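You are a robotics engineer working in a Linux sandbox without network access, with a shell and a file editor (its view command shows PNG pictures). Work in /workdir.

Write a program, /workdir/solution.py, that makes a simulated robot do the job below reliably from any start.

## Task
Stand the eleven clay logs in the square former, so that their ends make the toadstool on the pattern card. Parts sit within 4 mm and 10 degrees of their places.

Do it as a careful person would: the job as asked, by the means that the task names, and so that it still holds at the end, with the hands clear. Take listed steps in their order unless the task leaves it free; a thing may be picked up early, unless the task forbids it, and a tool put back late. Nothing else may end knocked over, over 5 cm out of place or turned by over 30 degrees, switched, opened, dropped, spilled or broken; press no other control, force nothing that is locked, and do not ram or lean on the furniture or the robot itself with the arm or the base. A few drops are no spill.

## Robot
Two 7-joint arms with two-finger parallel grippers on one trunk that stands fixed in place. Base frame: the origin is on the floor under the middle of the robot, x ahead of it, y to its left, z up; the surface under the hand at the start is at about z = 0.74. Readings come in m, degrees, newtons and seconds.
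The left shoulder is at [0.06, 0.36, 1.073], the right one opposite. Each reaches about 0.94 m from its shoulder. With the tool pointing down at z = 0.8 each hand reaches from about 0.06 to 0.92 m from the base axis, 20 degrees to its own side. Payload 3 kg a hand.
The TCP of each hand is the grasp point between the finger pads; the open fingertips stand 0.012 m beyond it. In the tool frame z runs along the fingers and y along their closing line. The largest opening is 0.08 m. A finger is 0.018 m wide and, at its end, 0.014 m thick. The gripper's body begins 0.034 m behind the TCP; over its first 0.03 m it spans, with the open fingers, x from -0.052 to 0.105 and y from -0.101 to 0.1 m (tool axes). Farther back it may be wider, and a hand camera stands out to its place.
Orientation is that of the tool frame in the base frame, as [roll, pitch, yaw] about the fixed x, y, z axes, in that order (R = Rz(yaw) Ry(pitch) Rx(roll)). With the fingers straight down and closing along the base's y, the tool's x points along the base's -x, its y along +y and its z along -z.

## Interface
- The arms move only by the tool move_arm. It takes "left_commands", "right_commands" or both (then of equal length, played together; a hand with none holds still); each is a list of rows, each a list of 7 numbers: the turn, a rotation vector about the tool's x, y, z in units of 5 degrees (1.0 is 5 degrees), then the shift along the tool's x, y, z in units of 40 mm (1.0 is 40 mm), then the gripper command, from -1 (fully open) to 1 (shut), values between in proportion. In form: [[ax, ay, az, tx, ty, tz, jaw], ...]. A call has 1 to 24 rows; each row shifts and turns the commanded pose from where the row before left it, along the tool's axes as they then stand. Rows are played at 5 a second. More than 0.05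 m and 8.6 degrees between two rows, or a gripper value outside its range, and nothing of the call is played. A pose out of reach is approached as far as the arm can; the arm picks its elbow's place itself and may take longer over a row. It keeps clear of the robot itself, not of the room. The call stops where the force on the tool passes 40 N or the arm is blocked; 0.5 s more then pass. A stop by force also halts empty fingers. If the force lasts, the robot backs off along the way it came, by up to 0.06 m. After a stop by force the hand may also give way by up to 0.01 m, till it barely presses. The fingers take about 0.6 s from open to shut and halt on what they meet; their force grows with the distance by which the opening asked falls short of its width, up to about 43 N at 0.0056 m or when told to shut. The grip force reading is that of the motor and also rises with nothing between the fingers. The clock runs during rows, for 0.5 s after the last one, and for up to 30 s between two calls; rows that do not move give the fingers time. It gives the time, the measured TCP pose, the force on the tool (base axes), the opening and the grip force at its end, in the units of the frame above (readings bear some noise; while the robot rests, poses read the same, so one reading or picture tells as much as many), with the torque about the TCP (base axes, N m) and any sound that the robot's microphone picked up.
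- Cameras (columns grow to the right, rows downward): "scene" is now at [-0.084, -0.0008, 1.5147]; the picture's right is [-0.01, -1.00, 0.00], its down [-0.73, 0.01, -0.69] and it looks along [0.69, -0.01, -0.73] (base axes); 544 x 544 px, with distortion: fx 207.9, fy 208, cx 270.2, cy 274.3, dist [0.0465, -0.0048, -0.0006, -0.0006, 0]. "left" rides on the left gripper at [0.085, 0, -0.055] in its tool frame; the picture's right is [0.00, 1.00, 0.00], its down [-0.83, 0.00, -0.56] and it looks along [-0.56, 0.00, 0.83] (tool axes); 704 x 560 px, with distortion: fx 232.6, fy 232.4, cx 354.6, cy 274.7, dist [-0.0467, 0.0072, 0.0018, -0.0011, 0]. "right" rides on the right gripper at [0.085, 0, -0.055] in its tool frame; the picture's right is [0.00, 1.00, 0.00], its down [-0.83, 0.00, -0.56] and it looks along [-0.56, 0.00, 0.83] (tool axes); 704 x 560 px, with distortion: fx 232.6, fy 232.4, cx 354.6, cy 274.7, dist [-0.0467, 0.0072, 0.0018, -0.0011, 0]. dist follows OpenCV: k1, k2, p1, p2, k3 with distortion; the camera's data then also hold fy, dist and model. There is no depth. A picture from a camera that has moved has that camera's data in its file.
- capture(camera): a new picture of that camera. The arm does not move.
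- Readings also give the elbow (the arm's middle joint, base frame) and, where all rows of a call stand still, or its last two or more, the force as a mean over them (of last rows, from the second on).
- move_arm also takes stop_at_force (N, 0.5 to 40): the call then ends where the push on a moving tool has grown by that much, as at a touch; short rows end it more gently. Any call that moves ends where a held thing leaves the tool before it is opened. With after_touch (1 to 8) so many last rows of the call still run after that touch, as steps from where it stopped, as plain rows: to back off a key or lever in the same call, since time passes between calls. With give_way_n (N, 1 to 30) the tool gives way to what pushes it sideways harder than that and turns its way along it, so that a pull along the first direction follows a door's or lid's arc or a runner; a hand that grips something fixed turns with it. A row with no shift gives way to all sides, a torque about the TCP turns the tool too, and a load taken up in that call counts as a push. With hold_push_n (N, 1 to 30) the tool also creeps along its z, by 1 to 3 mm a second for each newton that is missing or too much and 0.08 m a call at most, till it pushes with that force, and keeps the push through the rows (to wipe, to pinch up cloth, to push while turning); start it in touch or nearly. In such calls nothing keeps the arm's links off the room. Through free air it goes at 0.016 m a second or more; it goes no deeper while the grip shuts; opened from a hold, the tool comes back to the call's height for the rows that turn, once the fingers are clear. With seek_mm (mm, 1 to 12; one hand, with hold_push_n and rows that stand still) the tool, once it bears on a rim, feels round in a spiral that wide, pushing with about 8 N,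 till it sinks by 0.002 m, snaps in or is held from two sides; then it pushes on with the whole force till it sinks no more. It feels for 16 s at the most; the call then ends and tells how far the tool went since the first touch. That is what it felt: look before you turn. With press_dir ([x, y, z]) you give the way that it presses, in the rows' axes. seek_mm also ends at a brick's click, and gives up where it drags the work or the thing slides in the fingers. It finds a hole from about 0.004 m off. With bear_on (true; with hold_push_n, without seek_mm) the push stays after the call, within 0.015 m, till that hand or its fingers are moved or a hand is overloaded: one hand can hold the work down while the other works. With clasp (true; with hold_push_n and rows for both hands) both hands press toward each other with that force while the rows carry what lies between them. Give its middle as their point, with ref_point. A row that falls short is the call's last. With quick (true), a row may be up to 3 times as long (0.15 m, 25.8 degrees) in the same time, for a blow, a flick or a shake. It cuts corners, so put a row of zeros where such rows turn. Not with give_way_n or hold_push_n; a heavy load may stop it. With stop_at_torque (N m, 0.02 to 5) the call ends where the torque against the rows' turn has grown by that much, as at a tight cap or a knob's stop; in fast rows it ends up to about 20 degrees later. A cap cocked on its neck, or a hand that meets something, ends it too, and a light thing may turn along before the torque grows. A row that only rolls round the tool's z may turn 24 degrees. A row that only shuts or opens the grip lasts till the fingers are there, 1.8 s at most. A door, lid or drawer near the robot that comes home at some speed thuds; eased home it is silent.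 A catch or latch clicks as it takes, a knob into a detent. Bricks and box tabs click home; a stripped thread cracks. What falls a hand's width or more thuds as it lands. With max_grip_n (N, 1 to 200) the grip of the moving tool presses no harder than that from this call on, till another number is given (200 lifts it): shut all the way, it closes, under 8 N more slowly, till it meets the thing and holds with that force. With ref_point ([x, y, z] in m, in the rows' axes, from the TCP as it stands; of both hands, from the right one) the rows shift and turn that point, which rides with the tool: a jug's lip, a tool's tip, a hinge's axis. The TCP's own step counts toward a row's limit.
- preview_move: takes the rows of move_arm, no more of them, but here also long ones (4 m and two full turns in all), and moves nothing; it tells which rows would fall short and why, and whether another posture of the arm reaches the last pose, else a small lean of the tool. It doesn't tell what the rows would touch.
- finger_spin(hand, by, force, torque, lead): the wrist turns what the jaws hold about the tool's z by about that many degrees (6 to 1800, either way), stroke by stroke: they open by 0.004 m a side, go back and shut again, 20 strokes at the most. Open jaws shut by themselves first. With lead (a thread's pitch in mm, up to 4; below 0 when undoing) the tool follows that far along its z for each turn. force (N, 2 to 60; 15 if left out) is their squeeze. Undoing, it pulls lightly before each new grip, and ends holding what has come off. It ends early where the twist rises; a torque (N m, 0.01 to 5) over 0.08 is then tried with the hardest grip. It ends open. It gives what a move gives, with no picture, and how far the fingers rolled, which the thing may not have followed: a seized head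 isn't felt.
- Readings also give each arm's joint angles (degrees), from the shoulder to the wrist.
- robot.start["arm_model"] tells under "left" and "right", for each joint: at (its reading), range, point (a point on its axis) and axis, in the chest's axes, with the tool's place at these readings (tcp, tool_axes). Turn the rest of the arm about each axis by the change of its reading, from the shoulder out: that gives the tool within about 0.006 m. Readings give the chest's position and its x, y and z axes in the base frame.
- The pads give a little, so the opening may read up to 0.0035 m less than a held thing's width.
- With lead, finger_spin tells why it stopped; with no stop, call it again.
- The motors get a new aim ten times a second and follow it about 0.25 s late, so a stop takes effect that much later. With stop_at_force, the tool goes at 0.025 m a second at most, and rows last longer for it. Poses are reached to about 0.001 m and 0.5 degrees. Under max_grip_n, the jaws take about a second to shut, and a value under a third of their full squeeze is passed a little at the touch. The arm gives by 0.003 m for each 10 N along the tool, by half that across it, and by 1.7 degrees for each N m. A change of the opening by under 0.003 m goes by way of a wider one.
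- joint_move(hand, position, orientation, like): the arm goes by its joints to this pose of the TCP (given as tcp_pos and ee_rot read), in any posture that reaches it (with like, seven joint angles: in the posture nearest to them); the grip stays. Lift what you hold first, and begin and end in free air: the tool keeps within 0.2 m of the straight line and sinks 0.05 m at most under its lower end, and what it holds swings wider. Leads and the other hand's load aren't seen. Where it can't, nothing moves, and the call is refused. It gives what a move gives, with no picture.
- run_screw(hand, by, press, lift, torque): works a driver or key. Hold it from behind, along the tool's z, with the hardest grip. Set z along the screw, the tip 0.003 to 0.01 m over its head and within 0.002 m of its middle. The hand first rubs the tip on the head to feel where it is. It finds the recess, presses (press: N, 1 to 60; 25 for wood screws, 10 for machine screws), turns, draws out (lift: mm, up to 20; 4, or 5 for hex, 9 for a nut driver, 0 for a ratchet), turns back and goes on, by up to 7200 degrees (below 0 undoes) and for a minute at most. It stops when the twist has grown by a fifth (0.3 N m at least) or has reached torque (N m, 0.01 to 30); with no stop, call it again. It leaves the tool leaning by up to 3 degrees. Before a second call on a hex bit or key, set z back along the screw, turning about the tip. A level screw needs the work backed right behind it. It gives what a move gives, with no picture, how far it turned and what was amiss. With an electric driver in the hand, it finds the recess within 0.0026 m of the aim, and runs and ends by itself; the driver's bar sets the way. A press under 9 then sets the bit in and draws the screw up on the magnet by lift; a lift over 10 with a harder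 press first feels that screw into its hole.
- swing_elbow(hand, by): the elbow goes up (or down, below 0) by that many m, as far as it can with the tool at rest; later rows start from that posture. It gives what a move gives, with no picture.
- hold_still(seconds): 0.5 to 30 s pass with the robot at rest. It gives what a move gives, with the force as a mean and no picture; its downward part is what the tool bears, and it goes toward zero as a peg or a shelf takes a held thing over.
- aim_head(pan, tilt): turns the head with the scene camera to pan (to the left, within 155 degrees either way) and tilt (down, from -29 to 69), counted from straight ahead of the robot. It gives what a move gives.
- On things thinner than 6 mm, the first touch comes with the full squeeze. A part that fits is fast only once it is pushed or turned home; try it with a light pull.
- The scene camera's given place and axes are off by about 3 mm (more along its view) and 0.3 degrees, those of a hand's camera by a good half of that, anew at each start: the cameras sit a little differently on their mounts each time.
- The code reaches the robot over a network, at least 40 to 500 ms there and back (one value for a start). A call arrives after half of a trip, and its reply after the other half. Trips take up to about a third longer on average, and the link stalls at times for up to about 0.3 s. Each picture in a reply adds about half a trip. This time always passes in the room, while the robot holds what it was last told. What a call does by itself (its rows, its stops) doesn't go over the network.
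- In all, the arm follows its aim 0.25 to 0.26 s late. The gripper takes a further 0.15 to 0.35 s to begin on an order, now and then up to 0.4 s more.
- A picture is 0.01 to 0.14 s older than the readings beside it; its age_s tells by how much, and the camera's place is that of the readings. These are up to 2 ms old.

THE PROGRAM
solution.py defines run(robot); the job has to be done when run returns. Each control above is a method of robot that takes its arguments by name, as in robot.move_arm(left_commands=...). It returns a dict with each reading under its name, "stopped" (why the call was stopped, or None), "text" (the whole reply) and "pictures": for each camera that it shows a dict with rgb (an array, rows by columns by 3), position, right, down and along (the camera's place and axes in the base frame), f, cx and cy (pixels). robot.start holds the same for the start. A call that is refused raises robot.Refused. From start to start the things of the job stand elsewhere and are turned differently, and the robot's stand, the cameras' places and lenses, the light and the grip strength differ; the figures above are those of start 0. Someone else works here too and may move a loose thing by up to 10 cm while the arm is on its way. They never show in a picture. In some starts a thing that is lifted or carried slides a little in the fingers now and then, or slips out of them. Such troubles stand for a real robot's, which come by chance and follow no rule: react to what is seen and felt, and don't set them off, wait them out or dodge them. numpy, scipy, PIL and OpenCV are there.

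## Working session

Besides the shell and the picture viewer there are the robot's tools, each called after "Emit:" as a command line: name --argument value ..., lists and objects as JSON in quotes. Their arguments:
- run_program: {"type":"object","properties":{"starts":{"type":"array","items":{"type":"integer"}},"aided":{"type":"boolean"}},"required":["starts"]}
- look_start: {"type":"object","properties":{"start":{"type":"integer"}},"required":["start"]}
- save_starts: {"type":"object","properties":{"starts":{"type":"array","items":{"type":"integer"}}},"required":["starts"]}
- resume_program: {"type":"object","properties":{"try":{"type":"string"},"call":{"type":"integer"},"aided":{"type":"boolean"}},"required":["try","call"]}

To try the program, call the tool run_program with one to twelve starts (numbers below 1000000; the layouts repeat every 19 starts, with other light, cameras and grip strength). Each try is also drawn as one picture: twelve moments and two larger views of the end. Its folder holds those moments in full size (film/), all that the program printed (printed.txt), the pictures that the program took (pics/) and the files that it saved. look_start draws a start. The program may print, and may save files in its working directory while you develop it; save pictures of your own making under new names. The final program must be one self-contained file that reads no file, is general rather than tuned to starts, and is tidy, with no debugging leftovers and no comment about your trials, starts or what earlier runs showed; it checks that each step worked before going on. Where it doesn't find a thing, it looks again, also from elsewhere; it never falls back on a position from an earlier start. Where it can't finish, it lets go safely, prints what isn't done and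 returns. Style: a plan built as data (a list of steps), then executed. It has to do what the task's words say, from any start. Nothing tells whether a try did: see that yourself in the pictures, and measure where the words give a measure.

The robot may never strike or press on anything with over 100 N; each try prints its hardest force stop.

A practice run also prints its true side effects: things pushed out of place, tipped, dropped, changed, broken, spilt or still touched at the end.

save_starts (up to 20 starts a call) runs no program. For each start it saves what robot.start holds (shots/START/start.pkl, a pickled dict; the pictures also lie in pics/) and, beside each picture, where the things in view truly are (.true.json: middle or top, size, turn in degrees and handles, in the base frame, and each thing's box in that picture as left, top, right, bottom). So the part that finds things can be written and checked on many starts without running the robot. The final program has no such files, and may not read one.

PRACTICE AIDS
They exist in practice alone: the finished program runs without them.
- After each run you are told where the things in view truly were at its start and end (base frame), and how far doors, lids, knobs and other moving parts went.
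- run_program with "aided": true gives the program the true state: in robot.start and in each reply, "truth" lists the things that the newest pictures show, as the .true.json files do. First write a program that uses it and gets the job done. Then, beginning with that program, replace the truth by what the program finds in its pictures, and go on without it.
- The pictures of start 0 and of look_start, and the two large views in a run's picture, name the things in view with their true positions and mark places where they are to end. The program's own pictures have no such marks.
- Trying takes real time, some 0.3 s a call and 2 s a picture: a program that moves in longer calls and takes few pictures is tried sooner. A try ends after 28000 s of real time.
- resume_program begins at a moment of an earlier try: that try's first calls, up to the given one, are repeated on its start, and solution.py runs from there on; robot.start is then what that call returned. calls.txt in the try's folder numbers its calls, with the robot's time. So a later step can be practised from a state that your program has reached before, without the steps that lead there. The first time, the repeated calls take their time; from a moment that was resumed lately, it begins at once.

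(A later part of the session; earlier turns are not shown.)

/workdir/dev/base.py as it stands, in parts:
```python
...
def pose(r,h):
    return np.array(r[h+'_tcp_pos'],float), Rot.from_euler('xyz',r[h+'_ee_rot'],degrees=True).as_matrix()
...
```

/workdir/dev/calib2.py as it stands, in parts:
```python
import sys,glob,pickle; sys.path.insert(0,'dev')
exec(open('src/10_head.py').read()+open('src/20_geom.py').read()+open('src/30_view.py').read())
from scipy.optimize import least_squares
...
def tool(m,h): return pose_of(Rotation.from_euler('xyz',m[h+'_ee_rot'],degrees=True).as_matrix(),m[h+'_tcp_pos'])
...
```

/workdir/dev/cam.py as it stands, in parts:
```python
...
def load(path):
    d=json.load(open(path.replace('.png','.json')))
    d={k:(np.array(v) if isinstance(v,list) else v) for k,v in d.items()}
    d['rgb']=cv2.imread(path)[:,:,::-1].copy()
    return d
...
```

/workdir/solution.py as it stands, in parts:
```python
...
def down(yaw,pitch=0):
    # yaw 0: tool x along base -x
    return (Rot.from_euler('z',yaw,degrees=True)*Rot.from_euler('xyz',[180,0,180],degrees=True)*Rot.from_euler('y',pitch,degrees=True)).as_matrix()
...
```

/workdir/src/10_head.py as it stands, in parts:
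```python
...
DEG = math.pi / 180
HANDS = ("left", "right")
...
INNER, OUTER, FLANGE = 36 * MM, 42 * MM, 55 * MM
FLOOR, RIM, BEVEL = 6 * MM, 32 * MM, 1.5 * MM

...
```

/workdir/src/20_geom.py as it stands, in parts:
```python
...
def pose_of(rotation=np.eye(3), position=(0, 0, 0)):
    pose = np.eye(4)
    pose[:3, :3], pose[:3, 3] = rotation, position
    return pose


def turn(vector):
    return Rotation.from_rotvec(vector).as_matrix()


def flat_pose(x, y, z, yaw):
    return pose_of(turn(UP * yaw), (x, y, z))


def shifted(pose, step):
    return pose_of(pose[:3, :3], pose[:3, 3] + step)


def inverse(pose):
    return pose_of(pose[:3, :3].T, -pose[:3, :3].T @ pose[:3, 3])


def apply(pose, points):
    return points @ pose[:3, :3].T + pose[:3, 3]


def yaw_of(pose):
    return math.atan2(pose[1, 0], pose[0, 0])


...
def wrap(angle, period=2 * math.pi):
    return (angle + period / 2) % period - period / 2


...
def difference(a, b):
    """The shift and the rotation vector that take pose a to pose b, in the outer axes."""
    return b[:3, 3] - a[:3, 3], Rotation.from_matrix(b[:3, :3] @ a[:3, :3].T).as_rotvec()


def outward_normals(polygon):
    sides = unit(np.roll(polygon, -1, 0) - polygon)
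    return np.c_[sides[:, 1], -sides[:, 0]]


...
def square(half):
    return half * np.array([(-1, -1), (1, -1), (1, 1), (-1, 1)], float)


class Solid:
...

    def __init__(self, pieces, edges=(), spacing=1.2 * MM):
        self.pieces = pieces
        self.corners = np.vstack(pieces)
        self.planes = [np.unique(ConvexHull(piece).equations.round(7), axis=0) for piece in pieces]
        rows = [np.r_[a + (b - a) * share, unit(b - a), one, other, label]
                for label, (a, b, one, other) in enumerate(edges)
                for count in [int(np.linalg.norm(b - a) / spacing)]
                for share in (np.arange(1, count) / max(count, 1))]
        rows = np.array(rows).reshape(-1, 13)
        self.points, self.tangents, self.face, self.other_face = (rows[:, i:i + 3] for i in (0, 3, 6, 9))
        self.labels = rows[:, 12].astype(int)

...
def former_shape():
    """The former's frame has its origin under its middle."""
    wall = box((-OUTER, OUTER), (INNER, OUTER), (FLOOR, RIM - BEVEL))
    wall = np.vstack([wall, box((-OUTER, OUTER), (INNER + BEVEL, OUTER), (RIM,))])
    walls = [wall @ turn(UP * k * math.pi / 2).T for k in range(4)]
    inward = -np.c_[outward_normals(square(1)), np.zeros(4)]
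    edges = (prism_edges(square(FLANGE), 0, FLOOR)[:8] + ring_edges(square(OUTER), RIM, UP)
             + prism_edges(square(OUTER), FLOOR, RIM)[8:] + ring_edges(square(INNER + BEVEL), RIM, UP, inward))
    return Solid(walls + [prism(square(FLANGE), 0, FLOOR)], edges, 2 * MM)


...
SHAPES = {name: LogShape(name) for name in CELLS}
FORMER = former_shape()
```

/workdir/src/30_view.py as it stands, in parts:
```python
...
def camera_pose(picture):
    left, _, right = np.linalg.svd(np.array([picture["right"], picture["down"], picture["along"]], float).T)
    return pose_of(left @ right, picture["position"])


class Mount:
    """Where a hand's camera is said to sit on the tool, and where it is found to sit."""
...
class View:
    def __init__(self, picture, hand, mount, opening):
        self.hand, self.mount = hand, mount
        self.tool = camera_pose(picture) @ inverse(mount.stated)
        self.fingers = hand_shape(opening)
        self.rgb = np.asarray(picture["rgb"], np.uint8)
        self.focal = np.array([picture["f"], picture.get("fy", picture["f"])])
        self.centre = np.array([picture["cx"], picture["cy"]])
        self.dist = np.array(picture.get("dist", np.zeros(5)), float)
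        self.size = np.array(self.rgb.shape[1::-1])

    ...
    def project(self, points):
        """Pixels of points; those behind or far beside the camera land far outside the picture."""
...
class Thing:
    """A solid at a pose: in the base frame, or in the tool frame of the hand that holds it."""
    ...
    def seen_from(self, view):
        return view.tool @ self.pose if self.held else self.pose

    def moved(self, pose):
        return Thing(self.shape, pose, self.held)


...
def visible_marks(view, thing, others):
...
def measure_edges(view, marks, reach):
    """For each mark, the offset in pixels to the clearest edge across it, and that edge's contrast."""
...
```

```bash
cd /workdir; cat > src/50_arm.py <<'E'


# ---------------------------------------------------------------- the arms

MAX_OPENING = 80 * MM
FINGERTIP = 12 * MM
SHUT = -1.0


def tool_pose(position, heading=0.0, pitch=0.0):
    """Fingers down. At heading 0 the camera is on the robot's side and looks ahead; pitch swings the fingers ahead."""
    return pose_of(turn(UP * heading) @ np.diag([-1.0, 1.0, -1.0]) @ turn((0, -pitch, 0)), position)


class Arm:
    def __init__(self, robot, hand):
        self.robot, self.hand = robot, hand
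        self.read(robot.start)
        self.aim, self.asked_opening = self.pose, MAX_OPENING
        self.mount = Mount(inverse(self.pose) @ camera_pose(robot.start["pictures"][hand]))

    def read(self, reply):
        def value(name):
            return reply[f"{self.hand}_{name}"]
        self.pose = pose_of(Rotation.from_euler("xyz", value("ee_rot"), degrees=True).as_matrix(), value("tcp_pos"))
        self.opening, self.force = value("grip_width"), np.array(value("wrist_force"))
        self.joints = np.radians(value("joint angles"))
        self.stopped = reply["stopped"]

    def row(self, shift=np.zeros(3), rotation=np.zeros(3)):
        jaw = np.clip(1 - 2 * self.asked_opening / MAX_OPENING, -1, 1)
        return [float(value) for value in (*(rotation / (5 * DEG)), *(shift / (40 * MM)), jaw)]

    def rows(self, start, end, step=40 * MM, count=None):
        shift, rotation = difference(start, end)
        count = count or max(1, math.ceil(max(np.linalg.norm(shift) / step, np.linalg.norm(rotation) / (8 * DEG))))
        axes = [turn(rotation * i / count) @ start[:3, :3] for i in range(count)]
        return [self.row(now.T @ shift / count, now.T @ rotation / count) for now in axes]

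    def play(self, rows, **options):
        for first in range(0, len(rows), 24):
            self.read(self.robot.move_arm(**{f"{self.hand}_commands": rows[first:first + 24]}, **options))
            if self.stopped:
                break

    def move(self, *poses, step=40 * MM, rest=0, **options):
        """Go through the poses along straight lines. Tells whether the last one was reached."""
        rows = [row for start, end in zip((self.aim,) + poses, poses) for row in self.rows(start, end, step)]
        self.play(rows + [self.row()] * rest, **options)
        shift, rotation = difference(self.pose, poses[-1])
        reached = not self.stopped and np.linalg.norm(shift) < 6 * MM and np.linalg.norm(rotation) < 2.5 * DEG
        self.aim = poses[-1] if reached else self.pose
        return reached

    def look(self):
        picture = self.robot.capture(camera=self.hand)["pictures"][self.hand]
        return View(picture, self.hand, self.mount, self.opening)
E
cat > dev/build.sh <<'E'
#!/bin/bash
cd /workdir; cat src/*.py > dev/lib.py
if [ -n "$1" ]; then cat dev/lib.py $1 > solution.py; else cp dev/lib.py solution.py; fi
E
chmod +x dev/build.sh
cat > dev/t_calib.py <<'E'

import pickle
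def run(robot):
    A={h:Arm(robot,h) for h in HANDS}
    T={t['name']:t for t in robot.start['truth']}
    out=[]
    def shot(a):
        r=robot.capture(camera=a.hand); out.append((a.hand,r['pictures'][a.hand],a.opening,a.pose,a.mount.stated,r['truth']))
    def err(a,t): s,r=difference(t,a.pose); return np.round(s*1000,1).tolist(),np.round(r/DEG,1).tolist()
    a=A['right']; rng=np.random.default_rng(0)
    for k in range(8):
        t=tool_pose([rng.uniform(.5,.75),rng.uniform(-.2,0),0.84],rng.uniform(-1.5,1.5))
        a.move(t); print('arrive',err(a,t))
        for j in range(2): a.move(a.aim); print(' rest',err(a,t))
        for j in range(5):
            s,r=difference(a.pose,t)
            a.aim=a.pose; a.move(t,rest=1); print('  corr',err(a,t))
            if np.linalg.norm(difference(a.pose,t)[0][:2])<0.00025: break
        for j in range(4):
            t=shifted(t,-UP*0.002); a.move(t,stop_at_force=4); print('   down',err(a,t),a.stopped)
        t=shifted(t,-UP*0.02); a.move(t,stop_at_force=4); print('   down20',err(a,t),a.stopped)
    for h in ('right','left'):
        a=A[h]
        for c in [(0.70,0.04),(0.66,0.05),(0.58,-0.1) if h=='right' else (0.66,0.18)]:
            for yaw,z in ((-80,.83),(-30,.85),(20,.83),(75,.85)):
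                t=tool_pose([c[0]+0.03*math.cos(yaw*DEG),c[1]+0.03*math.sin(yaw*DEG),z],yaw*DEG)
                a.move(t,rest=3); shot(a)
        a.move(tool_pose([0.45,-0.35 if h=='right' else 0.35,0.98]))
    pickle.dump(out,open('views.pkl','wb'))
E
dev/build.sh dev/t_calib.py
```

```text
(no output)
```

Emit:
run_program --starts '[0]' --aided true

```text
start 0: the program ran to its end; ended at 190 s after 143 calls; force stops 0; side effects: none; picture: runs/005_start0/film.png
truly, at the start (base frame, m): square cane former middle [0.712, 0.007, 0.756], turned 70.0 degrees; dark green clay log middle [0.583, -0.153, 0.76], turned -179.0 degrees; light green clay log middle [0.696, -0.138, 0.76], turned -43.0 degrees; small blue clay log middle [0.821, 0.219, 0.76], turned 35.0 degrees; cream clay log middle [0.606, -0.015, 0.76], turned 57.0 degrees; large blue clay log middle [0.478, 0.032, 0.76], turned -125.0 degrees; brown clay log middle [0.636, 0.218, 0.76], turned -69.0 degrees; small red clay log middle [0.611, -0.283, 0.76], turned 115.0 degrees; large red clay log middle [0.542, 0.023, 0.76], turned -4.0 degrees; medium red clay log middle [0.756, -0.169, 0.76], turned -27.0 degrees; yellow clay log middle [0.756, 0.186, 0.76], turned 151.0 degrees; curved blue clay log middle [0.616, 0.149, 0.76], turned 79.0 degrees; rose arch middle [0.605, 0.434, 0.768], turned -82.0 degrees; blue garden seat middle [0.599, 0.36, 0.755], turned -102.0 degrees; orange snail middle [0.546, 0.434, 0.756], turned -70.0 degrees; stone well middle [0.537, 0.36, 0.75], turned -90.0 degrees
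truly, at the end (base frame, m): square cane former middle [0.712, 0.007, 0.756], turned 70.0 degrees; dark green clay log middle [0.583, -0.153, 0.76], turned -179.0 degrees; light green clay log middle [0.696, -0.138, 0.76], turned -43.0 degrees; small blue clay log middle [0.821, 0.219, 0.76], turned 35.0 degrees; cream clay log middle [0.606, -0.015, 0.76], turned 57.0 degrees; large blue clay log middle [0.478, 0.032, 0.76], turned -125.0 degrees; brown clay log middle [0.636, 0.218, 0.76], turned -69.0 degrees; small red clay log middle [0.611, -0.283, 0.76], turned 115.0 degrees; large red clay log middle [0.542, 0.023, 0.76], turned -4.0 degrees; medium red clay log middle [0.756, -0.169, 0.76], turned -27.0 degrees; yellow clay log middle [0.756, 0.186, 0.76], turned 151.0 degrees; curved blue clay log middle [0.616, 0.149, 0.76], turned 79.0 degrees; tiny purple toadstool middle [0.469, 0.362, 0.758], turned -90.0 degrees; tiny yellow toadstool middle [0.482, 0.427, 0.758], turned -90.0 degrees; stone well middle [0.537, 0.36, 0.75], turned -90.0 degrees; orange snail middle [0.546, 0.434, 0.756], turned -70.0 degrees
 -0.1])
   down ([-0.1, 0.1, -0.6], [-0.0, 0.1, -0.1]) None
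   down ([-0.2, 0.1, -0.6], [-0.0, 0.1, -0.1]) None
   down ([-0.2, 0.0, -0.3], [-0.0, 0.1, -0.1]) None
   down ([0.0, 0.3, -0.4], [-0.0, 0.1, -0.1]) None
   down20 ([0.5, -0.3, -1.0], [-0.0, 0.1, -0.1]) None
arrive ([-0.2, -0.2, -1.1], [0.0, -0.2, -0.2])
 rest ([0.0, -0.5, -0.9], [-0.0, -0.1, -0.5])
 rest ([0.1, -0.5, -0.9], [-0.0, -0.1, -0.5])
  corr ([0.0, 0.4, 0.0], [-0.0, -0.1, 0.0])
  corr ([-0.9, -0.7, 0.1], [-0.0, -0.1, 0.0])
  corr ([0.2, 0.5, -0.1], [0.0, 0.4, 0.0])
  corr ([0.2, 0.5, 0.0], [-0.0, -0.1, 0.0])
  corr ([0.1, -0.7, 1.1], [0.1, -0.1, 0.0])
   down ([-0.9, -0.6, 1.0], [-0.0, -0.1, 0.0]) None
   down ([-0.3, -0.8, 0.3], [0.1, -0.1, 0.0]) None
   down ([-0.3, -0.9, 0.8], [-0.0, -0.1, 0.0]) None
   down ([-0.1, -0.8, 0.4], [-0.0, -0.1, 0.0]) None
   down20 ([-0.3, -0.5, 0.9], [0.1, -0.1, 0.0]) None
arrive ([1.2, -0.5, -0.4], [-0.2, -0.0, 0.4])
 rest ([0.1, 0.5, -0.3], [-0.2, -0.0, 0.4])
 rest ([0.1, 0.5, -0.3], [-0.2, -0.0, 0.4])
  corr ([0.1, -0.4, 0.8], [-0.2, -0.0, -0.1])
  corr ([0.1, -0.5, -0.6], [0.3, -0.1, -0.1])
  corr ([0.2, -0.5, -0.5], [0.3, -0.1, -0.1])
  corr ([-0.9, 0.8, 0.9], [-0.2, -0.0, -0.1])
  corr ([0.1, -0.5, 0.6], [-0.2, -0.0, 0.4])
   down ([0.1, -0.7, -0.1], [-0.2, -0.1, 0.4]) None
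   down ([-0.7, -0.5, -0.6], [-0.2, -0.1, 0.4]) None
   down ([-0.7, -0.5, 0.2], [-0.2, -0.0, 0.4]) None
   down ([-0.6, -0.7, -0.7], [-0.2, -0.0, 0.4]) None
   down20 ([0.2, -0.7, -0.1], [-0.2, -0.0, 0.4]) None
arrive ([0.5, 0.8, 0.3], [0.0, -0.0, 0.2])
 rest ([0.4, 0.8, 0.1], [-0.0, 0.0, 0.4])
 rest ([0.4, 0.8, 0.1], [-0.0, 0.0, 0.4])
  corr ([0.3, -0.1, -0.1], [-0.0, 0.0, -0.1])
  corr ([-0.9, -0.1, 0.2], [-0.0, 0.0, -0.1])
  corr ([0.1, -0.3, -1.0], [-0.0, 0.0, -0.1])
  corr ([0.2, -0.1, 0.7], [0.0, -0.0, 0.4])
   down ([0.1, -0.1, 0.7], [0.0, -0.0, 0.4]) None
   down ([0.4, -0.3, 0.6], [0.0, -0.0, 0.4]) None
   down ([0.4, -1.2, 0.5], [0.0, -0.0, 0.4]) None
   down ([0.6, -0.4, 1.3], [0.0, -0.0, 0.4]) None
   down20 ([1.2, -1.9, 0.5], [-0.0, 0.1, 0.4]) None
arrive ([0.7, -0.8, 0.9], [-0.2, 0.0, 0.4])
 rest ([0.9, -0.8, 1.2], [-0.2, 0.0, 0.2])
 rest ([0.9, -0.8, 1.1], [-0.2, 0.0, 0.2])
  corr ([-0.1, 0.1, -0.1], [0.3, 0.0, 0.2])
   down ([-0.2, 0.2, 0.1], [0.3, 0.0, 0.2]) None
   down ([0.0, 0.2, 0.0], [0.3, 0.0, 0.2]) None
   down ([-0.1, 0.2, -0.5], [0.3, 0.0, 0.2]) None
   down ([0.0, 0.5, -0.6], [0.3, 0.0, 0.2]) None
   down20 ([-0.7, -0.4, -0.1], [0.3, 0.0, 0.2]) None
```

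```bash
cd /workdir; cat > src/35_fit.py <<'E'


STANDING = np.array([1.0, 1.0, 1e-6, 1e-6, 1e-6, 1.0])
MOUNT_DOUBT = np.array([2 * MM] * 3 + [0.2 * DEG] * 3)


def nudged(pose, step):
    return pose_of(turn(step[3:]) @ pose[:3, :3], pose[:3, 3] + step[:3])


def fit(things, views, others=(), reaches=(5, 3, 1.5), doubt=STANDING, calibrate=False, farthest=1.0):
    """Move the things till their edges lie on those in the pictures, and score each by how many do.

    doubt is how far each thing may be from its present pose: shifts, then turns, in its outer axes.
    With calibrate, the cameras' mounts are adjusted too.
    """
    mounts = list({id(view.mount): view.mount for view in views}.values()) if calibrate else []
    blocks = list(things) + mounts
    anchors = [thing.pose for thing in things] + [mount.stated for mount in mounts]
    doubts = np.concatenate([np.broadcast_to(doubt, (len(things), 6)).ravel()] + [MOUNT_DOUBT] * len(mounts))
    blockers = list(things) + list(others)
    for reach in reaches:
        found = []
        for view, thing in itertools.product(views, things):
            if np.linalg.norm(view.eye - thing.seen_from(view)[:3, 3]) < farthest:
                marks = visible_marks(view, thing, blockers)
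                if len(marks.points) > 3:
                    offsets, contrast = measure_edges(view, marks, reach)
                    weights = (contrast / 8).clip(0, 1) ** 2 * np.where(marks.rim, 1, thing.shape.crease_weight)
                    found.append((view, thing, marks, marks.pixels + marks.normals * offsets[:, None], weights))
        for scale in (0.5 * reach, 0.3 * reach, 0.25 * reach):
            normal = np.diag(doubts ** -2.0)
            pull = np.concatenate([np.concatenate(difference(block.pose, anchor))
                                   for block, anchor in zip(blocks, anchors)]) * doubts ** -2.0
            for view, thing, marks, targets, weights in found:
                points = apply(thing.seen_from(view), marks.points)
                pixels = view.project(points[:, None] + np.vstack([np.zeros(3), np.eye(3) * 1e-5]))
                misses = ((targets - pixels[:, 0]) * marks.normals).sum(1)
                slopes = ((pixels[:, 1:] - pixels[:, :1]) * marks.normals[:, None]).sum(2) / 1e-5
                in_tool, slopes_in_tool = apply(inverse(view.tool), points), slopes @ view.tool[:3, :3]
                terms = [(thing, in_tool, slopes_in_tool) if thing.held else (thing, points, slopes)]
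                terms += [(view.mount, in_tool, -slopes_in_tool)] * calibrate
                columns = np.concatenate([6 * blocks.index(block) + np.arange(6) for block, _, _ in terms])
                jacobian = np.hstack([np.c_[slope, np.cross(at - block.pose[:3, 3], slope)] for block, at, slope in terms])
                weighted = jacobian.T * weights / (1 + (misses / scale) ** 2) ** 2
                normal[np.ix_(columns, columns)] += weighted @ jacobian
                pull[columns] += weighted @ misses
            for block, step in zip(blocks, np.linalg.solve(normal, pull).reshape(-1, 6)):
                block.pose = nudged(block.pose, step)
    for thing in things:
        hits = total = 0.0
        for view, _, marks, targets, weights in (entry for entry in found if entry[1] is thing):
            misses = ((targets - view.project(apply(thing.seen_from(view), marks.points))) * marks.normals).sum(1)
            worth = np.where(marks.rim, 1, thing.shape.crease_weight)
            hits += (np.exp(-0.5 * (misses / 0.6) ** 2) * (weights / worth * 8).clip(0, 1) * worth).sum()
            total += worth.sum()
        thing.score = hits / (total + 5)
E
python3 - <<'E'
s=open('/workdir/src/20_geom.py').read()
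s=s.replace('''    def __init__(self, pieces, edges=(), spacing=1.2 * MM):
        self.pieces = pieces
''','''    def __init__(self, pieces, edges=(), spacing=1.2 * MM, crease_weight=0.2):
        self.pieces, self.crease_weight = pieces, crease_weight
''').replace("edges, 2 * MM)","edges, 2 * MM, 1.0)")
open('/workdir/src/20_geom.py','w').write(s)
E
dev/build.sh; cat > dev/calib3.py <<'E'
import sys,glob,pickle,time; sys.path.insert(0,'dev')
from lib import *
import lib
D=pickle.load(open('runs/005_start0/views.pkl','rb'))
M={h:Mount(m) for h,_,_,_,m,_ in D}
V=[View(p,h,M[h],o) for h,p,o,_,_,_ in D]; T={t['name']:t for d in D for t in d[5]}
print('tool from cam vs reading',np.round([np.r_[difference(d[3],v.tool)[0]*1e3,difference(d[3],v.tool)[1]/DEG] for d,v in zip(D,V)][::4],2))
things=[]
for n,s in SHAPES.items():
    t=T[n+' clay log']; mid=(s.outline.max(0)+s.outline.min(0))/2
    P=flat_pose(*t['centre'][:2],TABLE,t['yaw']*DEG)@flat_pose(-mid[0],-mid[1],0,0); things.append(Thing(s,P))
t=T['square cane former']; things.append(Thing(FORMER,flat_pose(*t['centre'][:2],TABLE,t['yaw']*DEG)))
P0=[t.pose for t in things]
t0=time.time(); fit(things[:-1],V,things,(8,6,4,2,1.5),calibrate=True,farthest=0.25); fit(things[-1:],V,things,farthest=.25); print(time.time()-t0)
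for h in HANDS: s,r=difference(M[h].stated,M[h].pose); print(h,np.round(s*1e3,2),np.round(r/DEG,2),np.round(M[h].pose[:3,3]*1e3,2))
for t,p in zip(things,P0):
    s,r=difference(p,t.pose); n=getattr(t.shape,'name','former'); L=[]; per=[]
    for v in V:
        if np.linalg.norm(v.eye-t.pose[:3,3])>.2: continue
        k=visible_marks(v,t,things)
        if len(k.points)<40: continue
        d,c=measure_edges(v,k,3); mm=np.linalg.norm(v.eye-t.pose[:3,3])/232*1000
        L.append(np.c_[k.labels,k.rim,d,c]); u=t.moved(t.pose); fit([u],[v],things); e=difference(t.pose,u.pose); per.append(np.r_[e[0][:2]*1e3,e[1][2]/DEG])
    print(n,np.round(s[:2]*1e3,1),round(r[2]/DEG,1),round(t.score,2),len(per),'single-view sd',np.round(np.sqrt(np.mean(np.square(per),0)),2) if per else '')
    if L:
        L=np.vstack(L); print('   ',' '.join(f"{l}:{np.median(L[s,2]):+.2f}/{np.median(L[s,3]):.0f}" for l in range(40) for s in [(L[:,0]==l)&(L[:,1]==1)] if s.sum()>25))
        if n=='former': print('   cr',' '.join(f"{l}:{np.median(L[s,2]):+.2f}/{np.median(L[s,3]):.0f}" for l in range(40) for s in [(L[:,0]==l)&(L[:,1]==0)] if s.sum()>25))
out=[]
for v in [V[1],V[3],V[12],V[18]]:
    t=things[-1]; k=visible_marks(v,t,things)
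    c=np.int32(k.pixels.mean(0)); im=cv2.copyMakeBorder(v.rgb,100,100,100,100,0)[c[1]+15:c[1]+185,c[0]-20:c[0]+220]
    im=np.clip(cv2.resize(im,None,fx=4,fy=4,interpolation=cv2.INTER_CUBIC)*1.5,0,255).astype(np.uint8)
    for u in (k.pixels-c+[120,85]+.5)*4-.5: cv2.circle(im,tuple(np.int32(u*16)),14,(255,0,0),-1,cv2.LINE_AA,4)
    out.append(im[::-1,::-1,::-1])
cv2.imwrite('v/a.png',np.vstack([np.hstack(out[:2]),np.hstack(out[2:])]))
pickle.dump(({h:M[h].pose for h in HANDS},[t.pose for t in things]),open('dev/c3.pkl','wb'))
E
python3 dev/calib3.py
```

```text
tool from cam vs reading [[ 0.86 -0.92  0.1  -0.09  0.11 -0.01]
 [ 1.21 -0.56  0.5  -0.04  0.06 -0.01]
 [ 0.86 -0.29 -0.05 -0.05  0.1  -0.02]
 [-0.59 -0.81  0.18 -0.05  0.17 -0.08]
 [-0.33 -0.77  0.03 -0.11  0.1  -0.04]
 [-0.29 -0.74  0.08 -0.15  0.15 -0.01]]
8.575788974761963
left [-0.72 -0.44 -2.18] [ 0.1  -0.08 -0.03] [ 84.68  -0.44 -56.28]
right [ 1.52 -0.29 -0.82] [ 0.07 -0.2   0.2 ] [ 86.62  -1.29 -56.02]
yellow [-0.2 -0.6] -0.1 0.75 1 single-view sd [0.22 0.14 0.34]
    16:+0.19/13 20:+0.21/14
curved blue [-0.8  0.3] -0.5 0.75 8 single-view sd [0.15 0.21 0.77]
    0:-0.01/14 3:+0.14/14 6:+0.22/13 9:+0.26/6 10:-0.09/5 11:+0.43/5 13:+0.18/8 14:+0.06/13 15:-0.01/18 16:+0.63/25 19:+0.05/17 20:+0.61/12
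large red [-0.5 -0.6] -0.4 0.75 5 single-view sd [0.17 0.15 0.29]
    0:+0.07/21 5:+0.10/26 6:-0.04/16 7:+0.09/7 8:-0.18/15 12:+0.00/19 13:+0.26/21 14:+0.83/25 15:-0.26/21
small red [-0.6 -1.1] 0.7 0.9 0 single-view sd 
medium red [0. 0.] 0.0 0.0 0 single-view sd 
brown [-0.5 -0. ] -0.4 0.81 4 single-view sd [0.19 0.08 0.17]
    1:-0.14/16 5:+0.68/12 7:+0.22/13 8:-0.15/17 9:-0.24/13 11:+0.14/8 12:-0.08/16 13:-0.02/12 14:-0.31/14 16:-0.09/19 17:+0.22/21
small blue [-1.2  0.5] 0.1 0.89 0 single-view sd 
cream [-1.1 -0.2] -0.4 0.72 16 single-view sd [0.18 0.2  0.54]
    0:-0.03/12 1:+0.06/10 2:+0.13/9 3:+0.01/8 4:-0.37/7 5:+0.09/7 6:-0.47/6 7:+0.16/5 8:+0.06/11 9:+0.14/7 10:+0.01/6 11:-0.00/6
large blue [-0.2 -0.8] 0.1 0.81 0 single-view sd 
dark green [-0.7 -1. ] -0.1 0.8 4 single-view sd [0.32 0.18 0.4 ]
    0:-0.12/16 2:-0.15/23 3:-0.67/23 4:-0.02/17 5:+0.02/20 8:-0.10/16 10:-0.18/23
light green [-0.6 -0.9] -1.0 0.74 0 single-view sd 
former [-1.  -0.2] 0.4 0.54 14 single-view sd [0.44 0.27 0.15]
    0:-1.60/16 1:-0.33/7 2:-0.08/19 3:+1.25/9 5:-0.96/13 6:-1.20/17 8:+0.19/5 9:+0.35/9 10:+0.16/10 11:+0.25/10 13:-0.45/4 14:+0.23/7 15:+0.22/6 17:-0.47/13 18:-0.15/14
   cr 1:+0.23/13 2:-1.47/26 9:+1.09/12 10:+0.83/14 14:+1.49/4 16:-0.28/13 17:-0.36/10 18:-0.60/18 19:-0.24/11
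```

View /workdir/v/a.png

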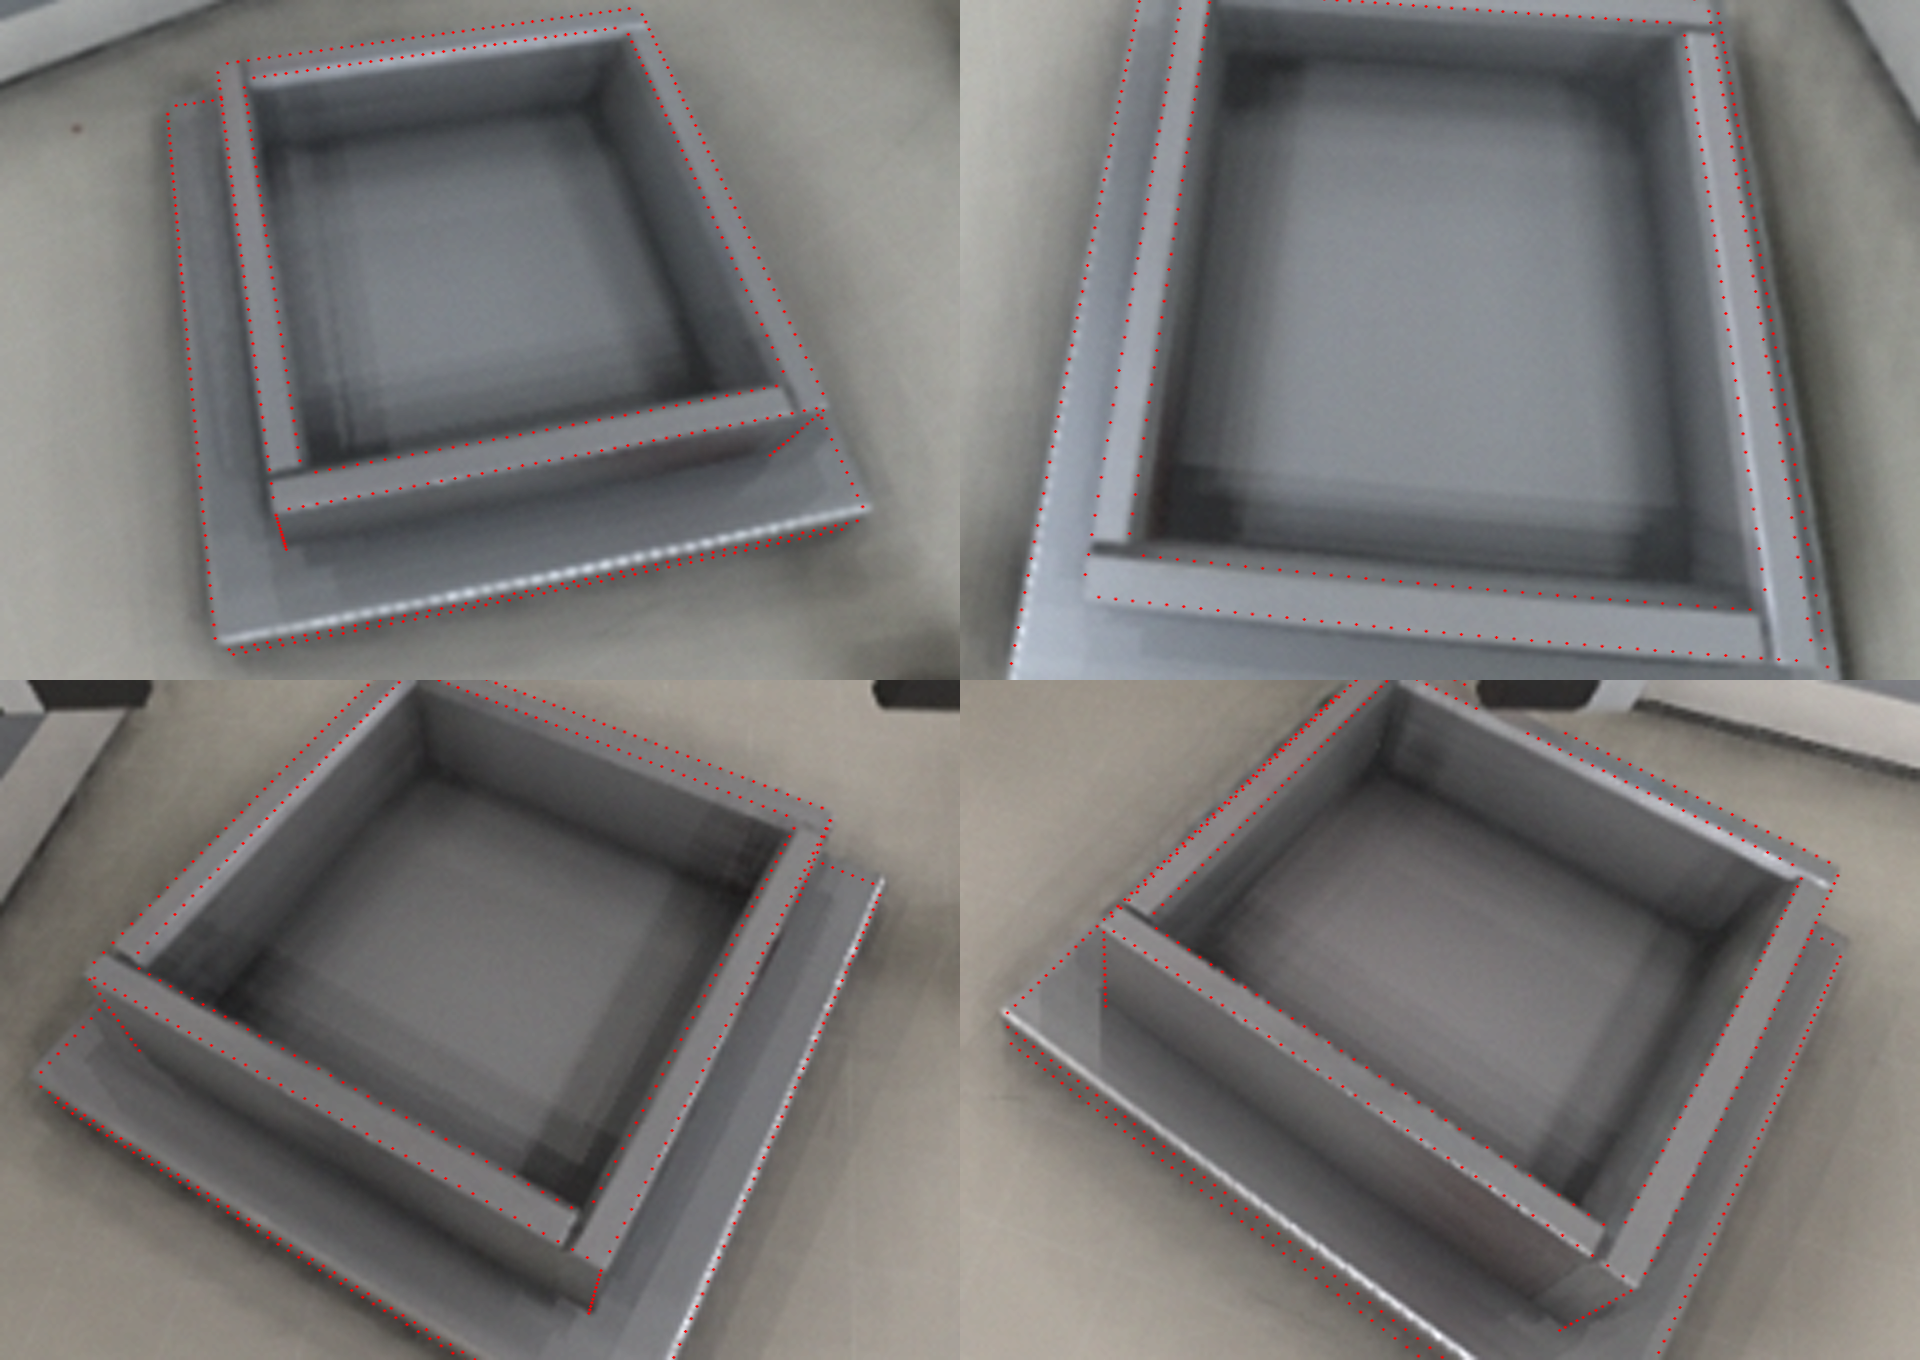

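```bash
cd /workdir; sed -i 's/FLOOR, RIM, BEVEL = 6 \* MM/FLOOR, RIM, BEVEL = 8 * MM/' src/10_head.py; dev/build.sh; cat > dev/calib4.py <<'E'
import sys,glob,pickle,time; sys.path.insert(0,'dev')
from lib import *
np.set_printoptions(suppress=True,linewidth=200)
D=pickle.load(open('runs/005_start0/views.pkl','rb'))
for d in D:
    m=inverse(d[3])@camera_pose(d[1]); print(d[0],np.round(d[3][:3,3],3),round(yaw_of(d[3])/DEG),np.round(m[:3,3]*1e3,2),np.round(difference(d[4],m)[1]/DEG,2),d[1]['age_s'])
for mode in ('cam','tcp'):
    M={h:Mount(m) for h,_,_,_,m,_ in D}
    V=[View(p,h,M[h],o) for h,p,o,_,_,_ in D]
    if mode=='tcp':
        for v,d in zip(V,D): v.tool=d[3]
    mp,P=pickle.load(open('dev/c3.pkl','rb'))
    things=[Thing(s,p) for s,p in zip(list(SHAPES.values())+[FORMER],P)]
    fit(things,V,things,(5,3,2,1.5,1.5),calibrate=True,farthest=0.25)
    print(mode,np.round([t.score for t in things],2),[np.round(M[h].pose[:3,3]*1e3,2) for h in HANDS])
    E=[]
    for v in V:
        m=v.mount; v.mount=Mount(m.pose); ts=[t.moved(t.pose) for t in things]
        fit(ts,[v],(),(2,1.5),doubt=np.full(6,1e-7),calibrate=True,farthest=.35)
        s,r=difference(m.pose,v.mount.pose); E.append(np.r_[s*1e3,r/DEG]); v.mount=m
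    print(np.round(np.std(E,0),3))
E
python3 dev/calib4.py
```

```text
right [0.704 0.011 0.83 ] 100 [ 84.11  -0.18 -55.21] [ 0.12 -0.07  0.01] 0.05
right [0.725 0.025 0.849] 150 [ 84.78  -0.57 -55.16] [-0.01  0.01  0.1 ] 0.028
right [0.727 0.051 0.83 ] -160 [ 85.36  -0.68 -55.26] [-0.07 -0.05  0.06] 0.027
right [0.708 0.069 0.85 ] -105 [ 85.72  -0.15 -55.3 ] [-0.11 -0.1   0.01] 0.025
right [0.665 0.021 0.83 ] 100 [ 84.37   0.18 -55.65] [ 0.07 -0.03  0.01] 0.034
right [0.685 0.035 0.85 ] 150 [ 84.66  -0.97 -55.11] [ 0.11 -0.05  0.05] 0.046
right [0.688 0.06  0.83 ] -160 [ 85.38  -0.82 -54.96] [-0.07  0.01  0.07] 0.034
right [0.668 0.079 0.851] -105 [ 85.62  -0.28 -54.9 ] [-0.1  -0.14  0.01] 0.052
right [ 0.585 -0.13   0.831] 100 [ 84.7   -0.08 -55.1 ] [ 0.11 -0.04  0.02] 0.035
right [ 0.605 -0.115  0.85 ] 150 [ 84.62  -0.71 -54.91] [ 0.07 -0.02  0.01] 0.023
right [ 0.608 -0.09   0.83 ] -160 [ 85.15  -0.74 -55.3 ] [-0.09  0.03  0.08] 0.022
right [ 0.588 -0.071  0.85 ] -105 [ 85.77  -0.21 -55.  ] [-0.07 -0.11  0.05] 0.053
left [0.706 0.01  0.828] 100 [ 84.73  -0.44 -54.25] [ 0.17 -0.02  0.08] 0.036
left [0.727 0.025 0.85 ] 150 [ 84.97  -0.2  -54.35] [ 0.11 -0.03  0.  ] 0.025
left [0.729 0.051 0.829] -160 [ 85.38  -0.06 -54.25] [-0.06  0.04  0.04] 0.02
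left [0.708 0.068 0.85 ] -105 [ 85.19   0.16 -54.25] [-0.07 -0.05  0.01] 0.041
left [0.666 0.02  0.83 ] 100 [ 84.78  -0.28 -54.01] [ 0.12 -0.09  0.04] 0.047
left [0.687 0.036 0.85 ] 150 [ 85.2   -0.47 -54.  ] [ 0.1  -0.01 -0.01] 0.036
left [0.689 0.06  0.829] -160 [ 85.16  -0.11 -54.35] [-0.05  0.03  0.08] 0.034
left [0.669 0.079 0.849] -105 [ 85.3    0.26 -54.4 ] [-0.07 -0.09  0.04] 0.032
left [0.666 0.15  0.829] 100 [ 84.84  -0.23 -54.  ] [ 0.18 -0.12  0.01] 0.051
left [0.686 0.166 0.851] 150 [ 85.14  -0.27 -53.95] [ 0.08 -0.04  0.01] 0.02
left [0.689 0.191 0.83 ] -160 [ 85.4  -0.2 -54.3] [-0.07 -0.06  0.01] 0.042
left [0.668 0.208 0.851] -105 [ 85.09   0.12 -54.  ] [-0.14 -0.11  0.04] 0.05
cam [0.75 0.74 0.73 0.89 0.   0.79 0.89 0.72 0.81 0.79 0.75 0.6 ] [array([ 84.65,  -0.61, -56.19]), array([ 86.4 ,  -1.38, -55.92])]
[0.256 0.313 0.226 0.065 0.074 0.035]
tcp [0.8  0.74 0.8  0.9  0.   0.81 0.9  0.73 0.81 0.79 0.73 0.65] [array([ 83.85,  -0.42, -56.32]), array([ 85.66,  -0.61, -55.87])]
[0.181 0.167 0.241 0.056 0.085 0.041]
```

```bash
cd /workdir; python3 - <<'E'
s=open('src/30_view.py').read()
s=s.replace('''    def __init__(self, picture, hand, mount, opening):
        self.hand, self.mount = hand, mount
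        self.tool = camera_pose(picture) @ inverse(mount.stated)
''','''    def __init__(self, picture, tool, mount, opening):
        self.tool, self.mount = tool, mount
''')
open('src/30_view.py','w').write(s)
s=open('src/50_arm.py').read()
s=s.replace("View(picture, self.hand, self.mount, self.opening)","View(picture, self.pose, self.mount, self.opening)")
open('src/50_arm.py','w').write(s)
E
cat > dev/grips.py <<'E'
import sys; sys.path.insert(0,'dev')
from lib import *
for n,s in SHAPES.items():
    P=s.outline; dense=np.vstack([np.linspace(a,b,200) for a,b in zip(P,np.roll(P,-1,0))]); out=[]
    for ang in sorted(set(np.round(np.arctan2(*outward_normals(P).T[::-1])%math.pi,3))):
        d=np.array([math.cos(ang),math.sin(ang)]); t=np.array([-d[1],d[0]]); a,b=dense@d,dense@t; best=None
        for c in np.arange(-20,20,.5)*MM:
            k=np.abs(b-c)<8.5*MM
            if k.sum()<5: continue
            lo,hi=a[k].min(),a[k].max(); I=b[k&(a<lo+.3*MM)]; J=b[k&(a>hi-.3*MM)]
            m=min(I.max()-J.min(),J.max()-I.min())-0.15*abs(c)
            if best is None or m>best[0]: best=(m,c,lo,hi,np.round((np.r_[I.min(),I.max(),J.min(),J.max()]-c)*1e3,1))
        if best[0]>0.001: out.append(f"\n    ang {ang/DEG:.0f} m {best[0]*1e3:.1f} c {best[1]*1e3:.1f} w {(best[3]-best[2])*1e3:.1f} at {np.round((s.home+t*best[1]+d*(best[2]+best[3])/2)*1e3,1)} {best[4]}")
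    print(n,np.round(s.home*1e3,1),*out)
E
dev/build.sh; python3 dev/grips.py
```

```text
yellow [-28.4  28.1] 
    ang 135 m 8.4 c -0.5 w 14.7 at [-30.1  30.5] [-8.5  8.5  0.1  0.6]
curved blue [28.4 28.1] 
    ang 45 m 8.4 c 0.5 w 14.7 at [30.1 30.5] [-8.5  8.5 -0.6 -0.1]
large red [-1.7 22.2] 
    ang 9 m 5.9 c 3.0 w 36.2 at [ 0.8 25.6] [-8.5  8.2  1.9  2.3] 
    ang 90 m 13.4 c 0.0 w 28.0 at [-1.7 21.5] [-7.6  8.5 -8.5  5.9] 
    ang 152 m 8.7 c 0.5 w 32.3 at [-4.3 23. ] [-8.4  8.4 -0.4  0.3]
small red [-24.   15.5] 
    ang 9 m 3.5 c -1.0 w 19.4 at [-26.5  14.1] [-5.1 -4.7 -8.3  8.4] 
    ang 90 m 4.0 c 0.0 w 22.5 at [-24.   18.7] [-8.4  8.5 -4.7 -4.4] 
    ang 135 m 2.2 c 0.0 w 18.5 at [-22.3  13.9] [-0.5  0.  -8.5  1.8] 
    ang 155 m 5.9 c 1.0 w 17.8 at [-22.5  13.7] [ 2.4  2.9 -3.2  8.5]
medium red [21.1 15.5] 
    ang 25 m 2.5 c 0.0 w 25.8 at [18. 14.] [-1.4 -1.1 -8.5  1.1] 
    ang 45 m 7.0 c 3.5 w 24.7 at [16.3 15.5] [ 0.8  1.  -7.2  8.3] 
    ang 90 m 8.2 c 2.0 w 22.7 at [19.1 18.8] [-8.4  8.4 -0.3  0.1] 
    ang 152 m 8.4 c 0.0 w 25.0 at [24.4 13.7] [ 0.1  0.4 -8.5  8.5]
brown [-0.7  2.2] 
    ang 90 m 16.1 c 1.0 w 11.0 at [-1.7  1. ] [-8.2  7.8 -8.4  8.3]
small blue [-24.7 -10.2] 
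    ang 0 m 8.2 c 4.5 w 25.9 at [-22.6  -5.7] [-8.4  8.5 -0.4  0.6] 
    ang 66 m 8.1 c 4.5 w 26.3 at [-29.8 -10.6] [-0.3  0.5 -8.5  8.5]
cream [ -2.8 -14.5] 
    ang 3 m 1.9 c 0.0 w 20.7 at [ -4.4 -14.6] [-7.3 -6.6 -8.5  8.5] 
    ang 90 m 15.0 c -1.0 w 17.0 at [ -1.8 -14. ] [-8.3  8.4 -7.4  6.9] 
    ang 162 m 6.8 c 3.0 w 19.7 at [ -2.4 -17.8] [ 0.9  1.7 -8.5  8.2]
large blue [ 22.4 -10.7] 
    ang 0 m 10.5 c 2.5 w 29.0 at [21.  -8.2] [-2.5  3.  -8.4  8.4] 
    ang 3 m 5.0 c -2.0 w 29.0 at [ 21.5 -12.8] [-8.4  8.3  3.1  8.4] 
    ang 112 m 7.6 c -7.5 w 26.7 at [ 30.3 -10.2] [-0.4  0.4 -8.4  8.4]
dark green [-14.2 -29.3] 
    ang 90 m 16.7 c 0.5 w 12.0 at [-14.7 -29.5] [-8.4  8.5 -8.5  8.4]
light green [ 21.7 -29.8] 
    ang 90 m 16.8 c 0.0 w 12.0 at [ 21.7 -29.5] [-8.4  8.4 -8.4  8.4]
```

```bash
cd /workdir; cat > dev/t_grip.py <<'E'

import pickle
G={'yellow':(-30.2,30.4,135,14.7),'curved blue':(30.2,30.4,45,14.7),'large red':(-1.7,21.5,90,28),'small red':(-21.5,18.7,90,22.5),'medium red':(19.1,18.8,90,22.7),
'brown':(-1.5,1,90,11),'small blue':(-22.6,-6,0,25.9),'cream':(-1.8,-14,90,17),'large blue':(21,-10,0,29),'dark green':(-14.7,-29.5,90,12),'light green':(22,-29.5,90,12)}
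def run(robot):
    A={h:Arm(robot,h) for h in HANDS}
    T={t['name']:t for t in robot.start['truth']}
    out=[]
    def d(a,b): s,r=difference(a,b); return np.round(s*1000,1).tolist(),np.round(r/DEG,1).tolist()
    def shot(a,tag):
        r=robot.capture(camera=a.hand); out.append((tag,a.hand,r['pictures'][a.hand],a.opening,a.pose,a.mount.stated,r['truth']))
        T.update({t['name']:t for t in r['truth']})
        return View(r['pictures'][a.hand],a.pose,a.mount,a.opening)
    def true(n):
        s=SHAPES[n];t=T[n+' clay log']; mid=(s.outline.max(0)+s.outline.min(0))/2
        return Thing(s,flat_pose(*t['centre'][:2],TABLE,t['yaw']*DEG)@flat_pose(-mid[0],-mid[1],0,0))
    for h in HANDS:
        a=A[h]; V=[]
        for yaw in (-60,0,60):
            a.move(tool_pose([0.66,0.1 if h=='left' else -0.03,0.88],yaw*DEG),rest=3); V.append(shot(a,'cal'))
        th=[true(n) for n in SHAPES]; fit(th,V,(),(7,5,3,1.5,1.5),calibrate=True); print(h,a.mount.pose[:3,3],[round(t.score,2) for t in th])
        for k,n in enumerate(SHAPES):
            t=true(n)
            if (t.pose[1,3]>0.015)!=(h=='left'): continue
            gx,gy,ang,w=G[n]; depth=7*MM
            hd=wrap(yaw_of(t.pose)+ang*DEG-math.pi/2,math.pi)
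            def gp(t,z): return tool_pose(apply(t.pose,np.r_[np.array([gx,gy])*MM-t.shape.home,LOG_HEIGHT+FINGERTIP-depth+z]),hd)
            a.asked_opening=w*MM+20*MM
            a.move(gp(t,0.08),gp(t,0.025),rest=3); v=shot(a,n+' pre'); t=true(n); fit([t],[v]); p0=t.pose
            hd=wrap(yaw_of(t.pose)+ang*DEG-math.pi/2-hd,math.pi)+hd
            a.move(gp(t,0),rest=2); e=d(gp(t,0),a.pose)
            a.asked_opening=0; a.play([a.row()],max_grip_n=15)
            exp=inverse(a.pose)@t.pose
            a.move(gp(t,0.06),rest=3); v=shot(a,n+' held'); hl=Thing(t.shape,exp,True); fit([hl],[v],doubt=np.array([3*MM]*3+[5*DEG]*3))
            print(n,round(t.score,2),'arrive',e,'width',a.opening,w,'inhand',d(exp,hl.pose),round(hl.score,2),a.stopped,'F',robot.hold_still(seconds=1)[h+'_wrist_force'])
            a.move(gp(t,0.008),rest=3); want=a.pose@hl.pose
            a.asked_opening=a.opening+6*MM; a.play([a.row()]*3)
            a.move(gp(t,0.025),rest=3); v=shot(a,n+' after'); u=Thing(t.shape,flat_pose(*want[:2,3],TABLE,yaw_of(want))); w0=u.pose; fit([u],[v],(),(8,5,3,1.5))
            print('    drop',round((want[2,3]-TABLE)*1e3,1),'moved (log axes)',d(np.eye(4),inverse(w0)@u.pose),round(u.score,2),'open',a.opening)
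            a.move(gp(t,0.08))
        a.move(tool_pose([0.45,-0.35 if h=='right' else 0.35,0.98]))
    pickle.dump(out,open('views.pkl','wb'))
E
dev/build.sh dev/t_grip.py
```

```text
(no output)
```

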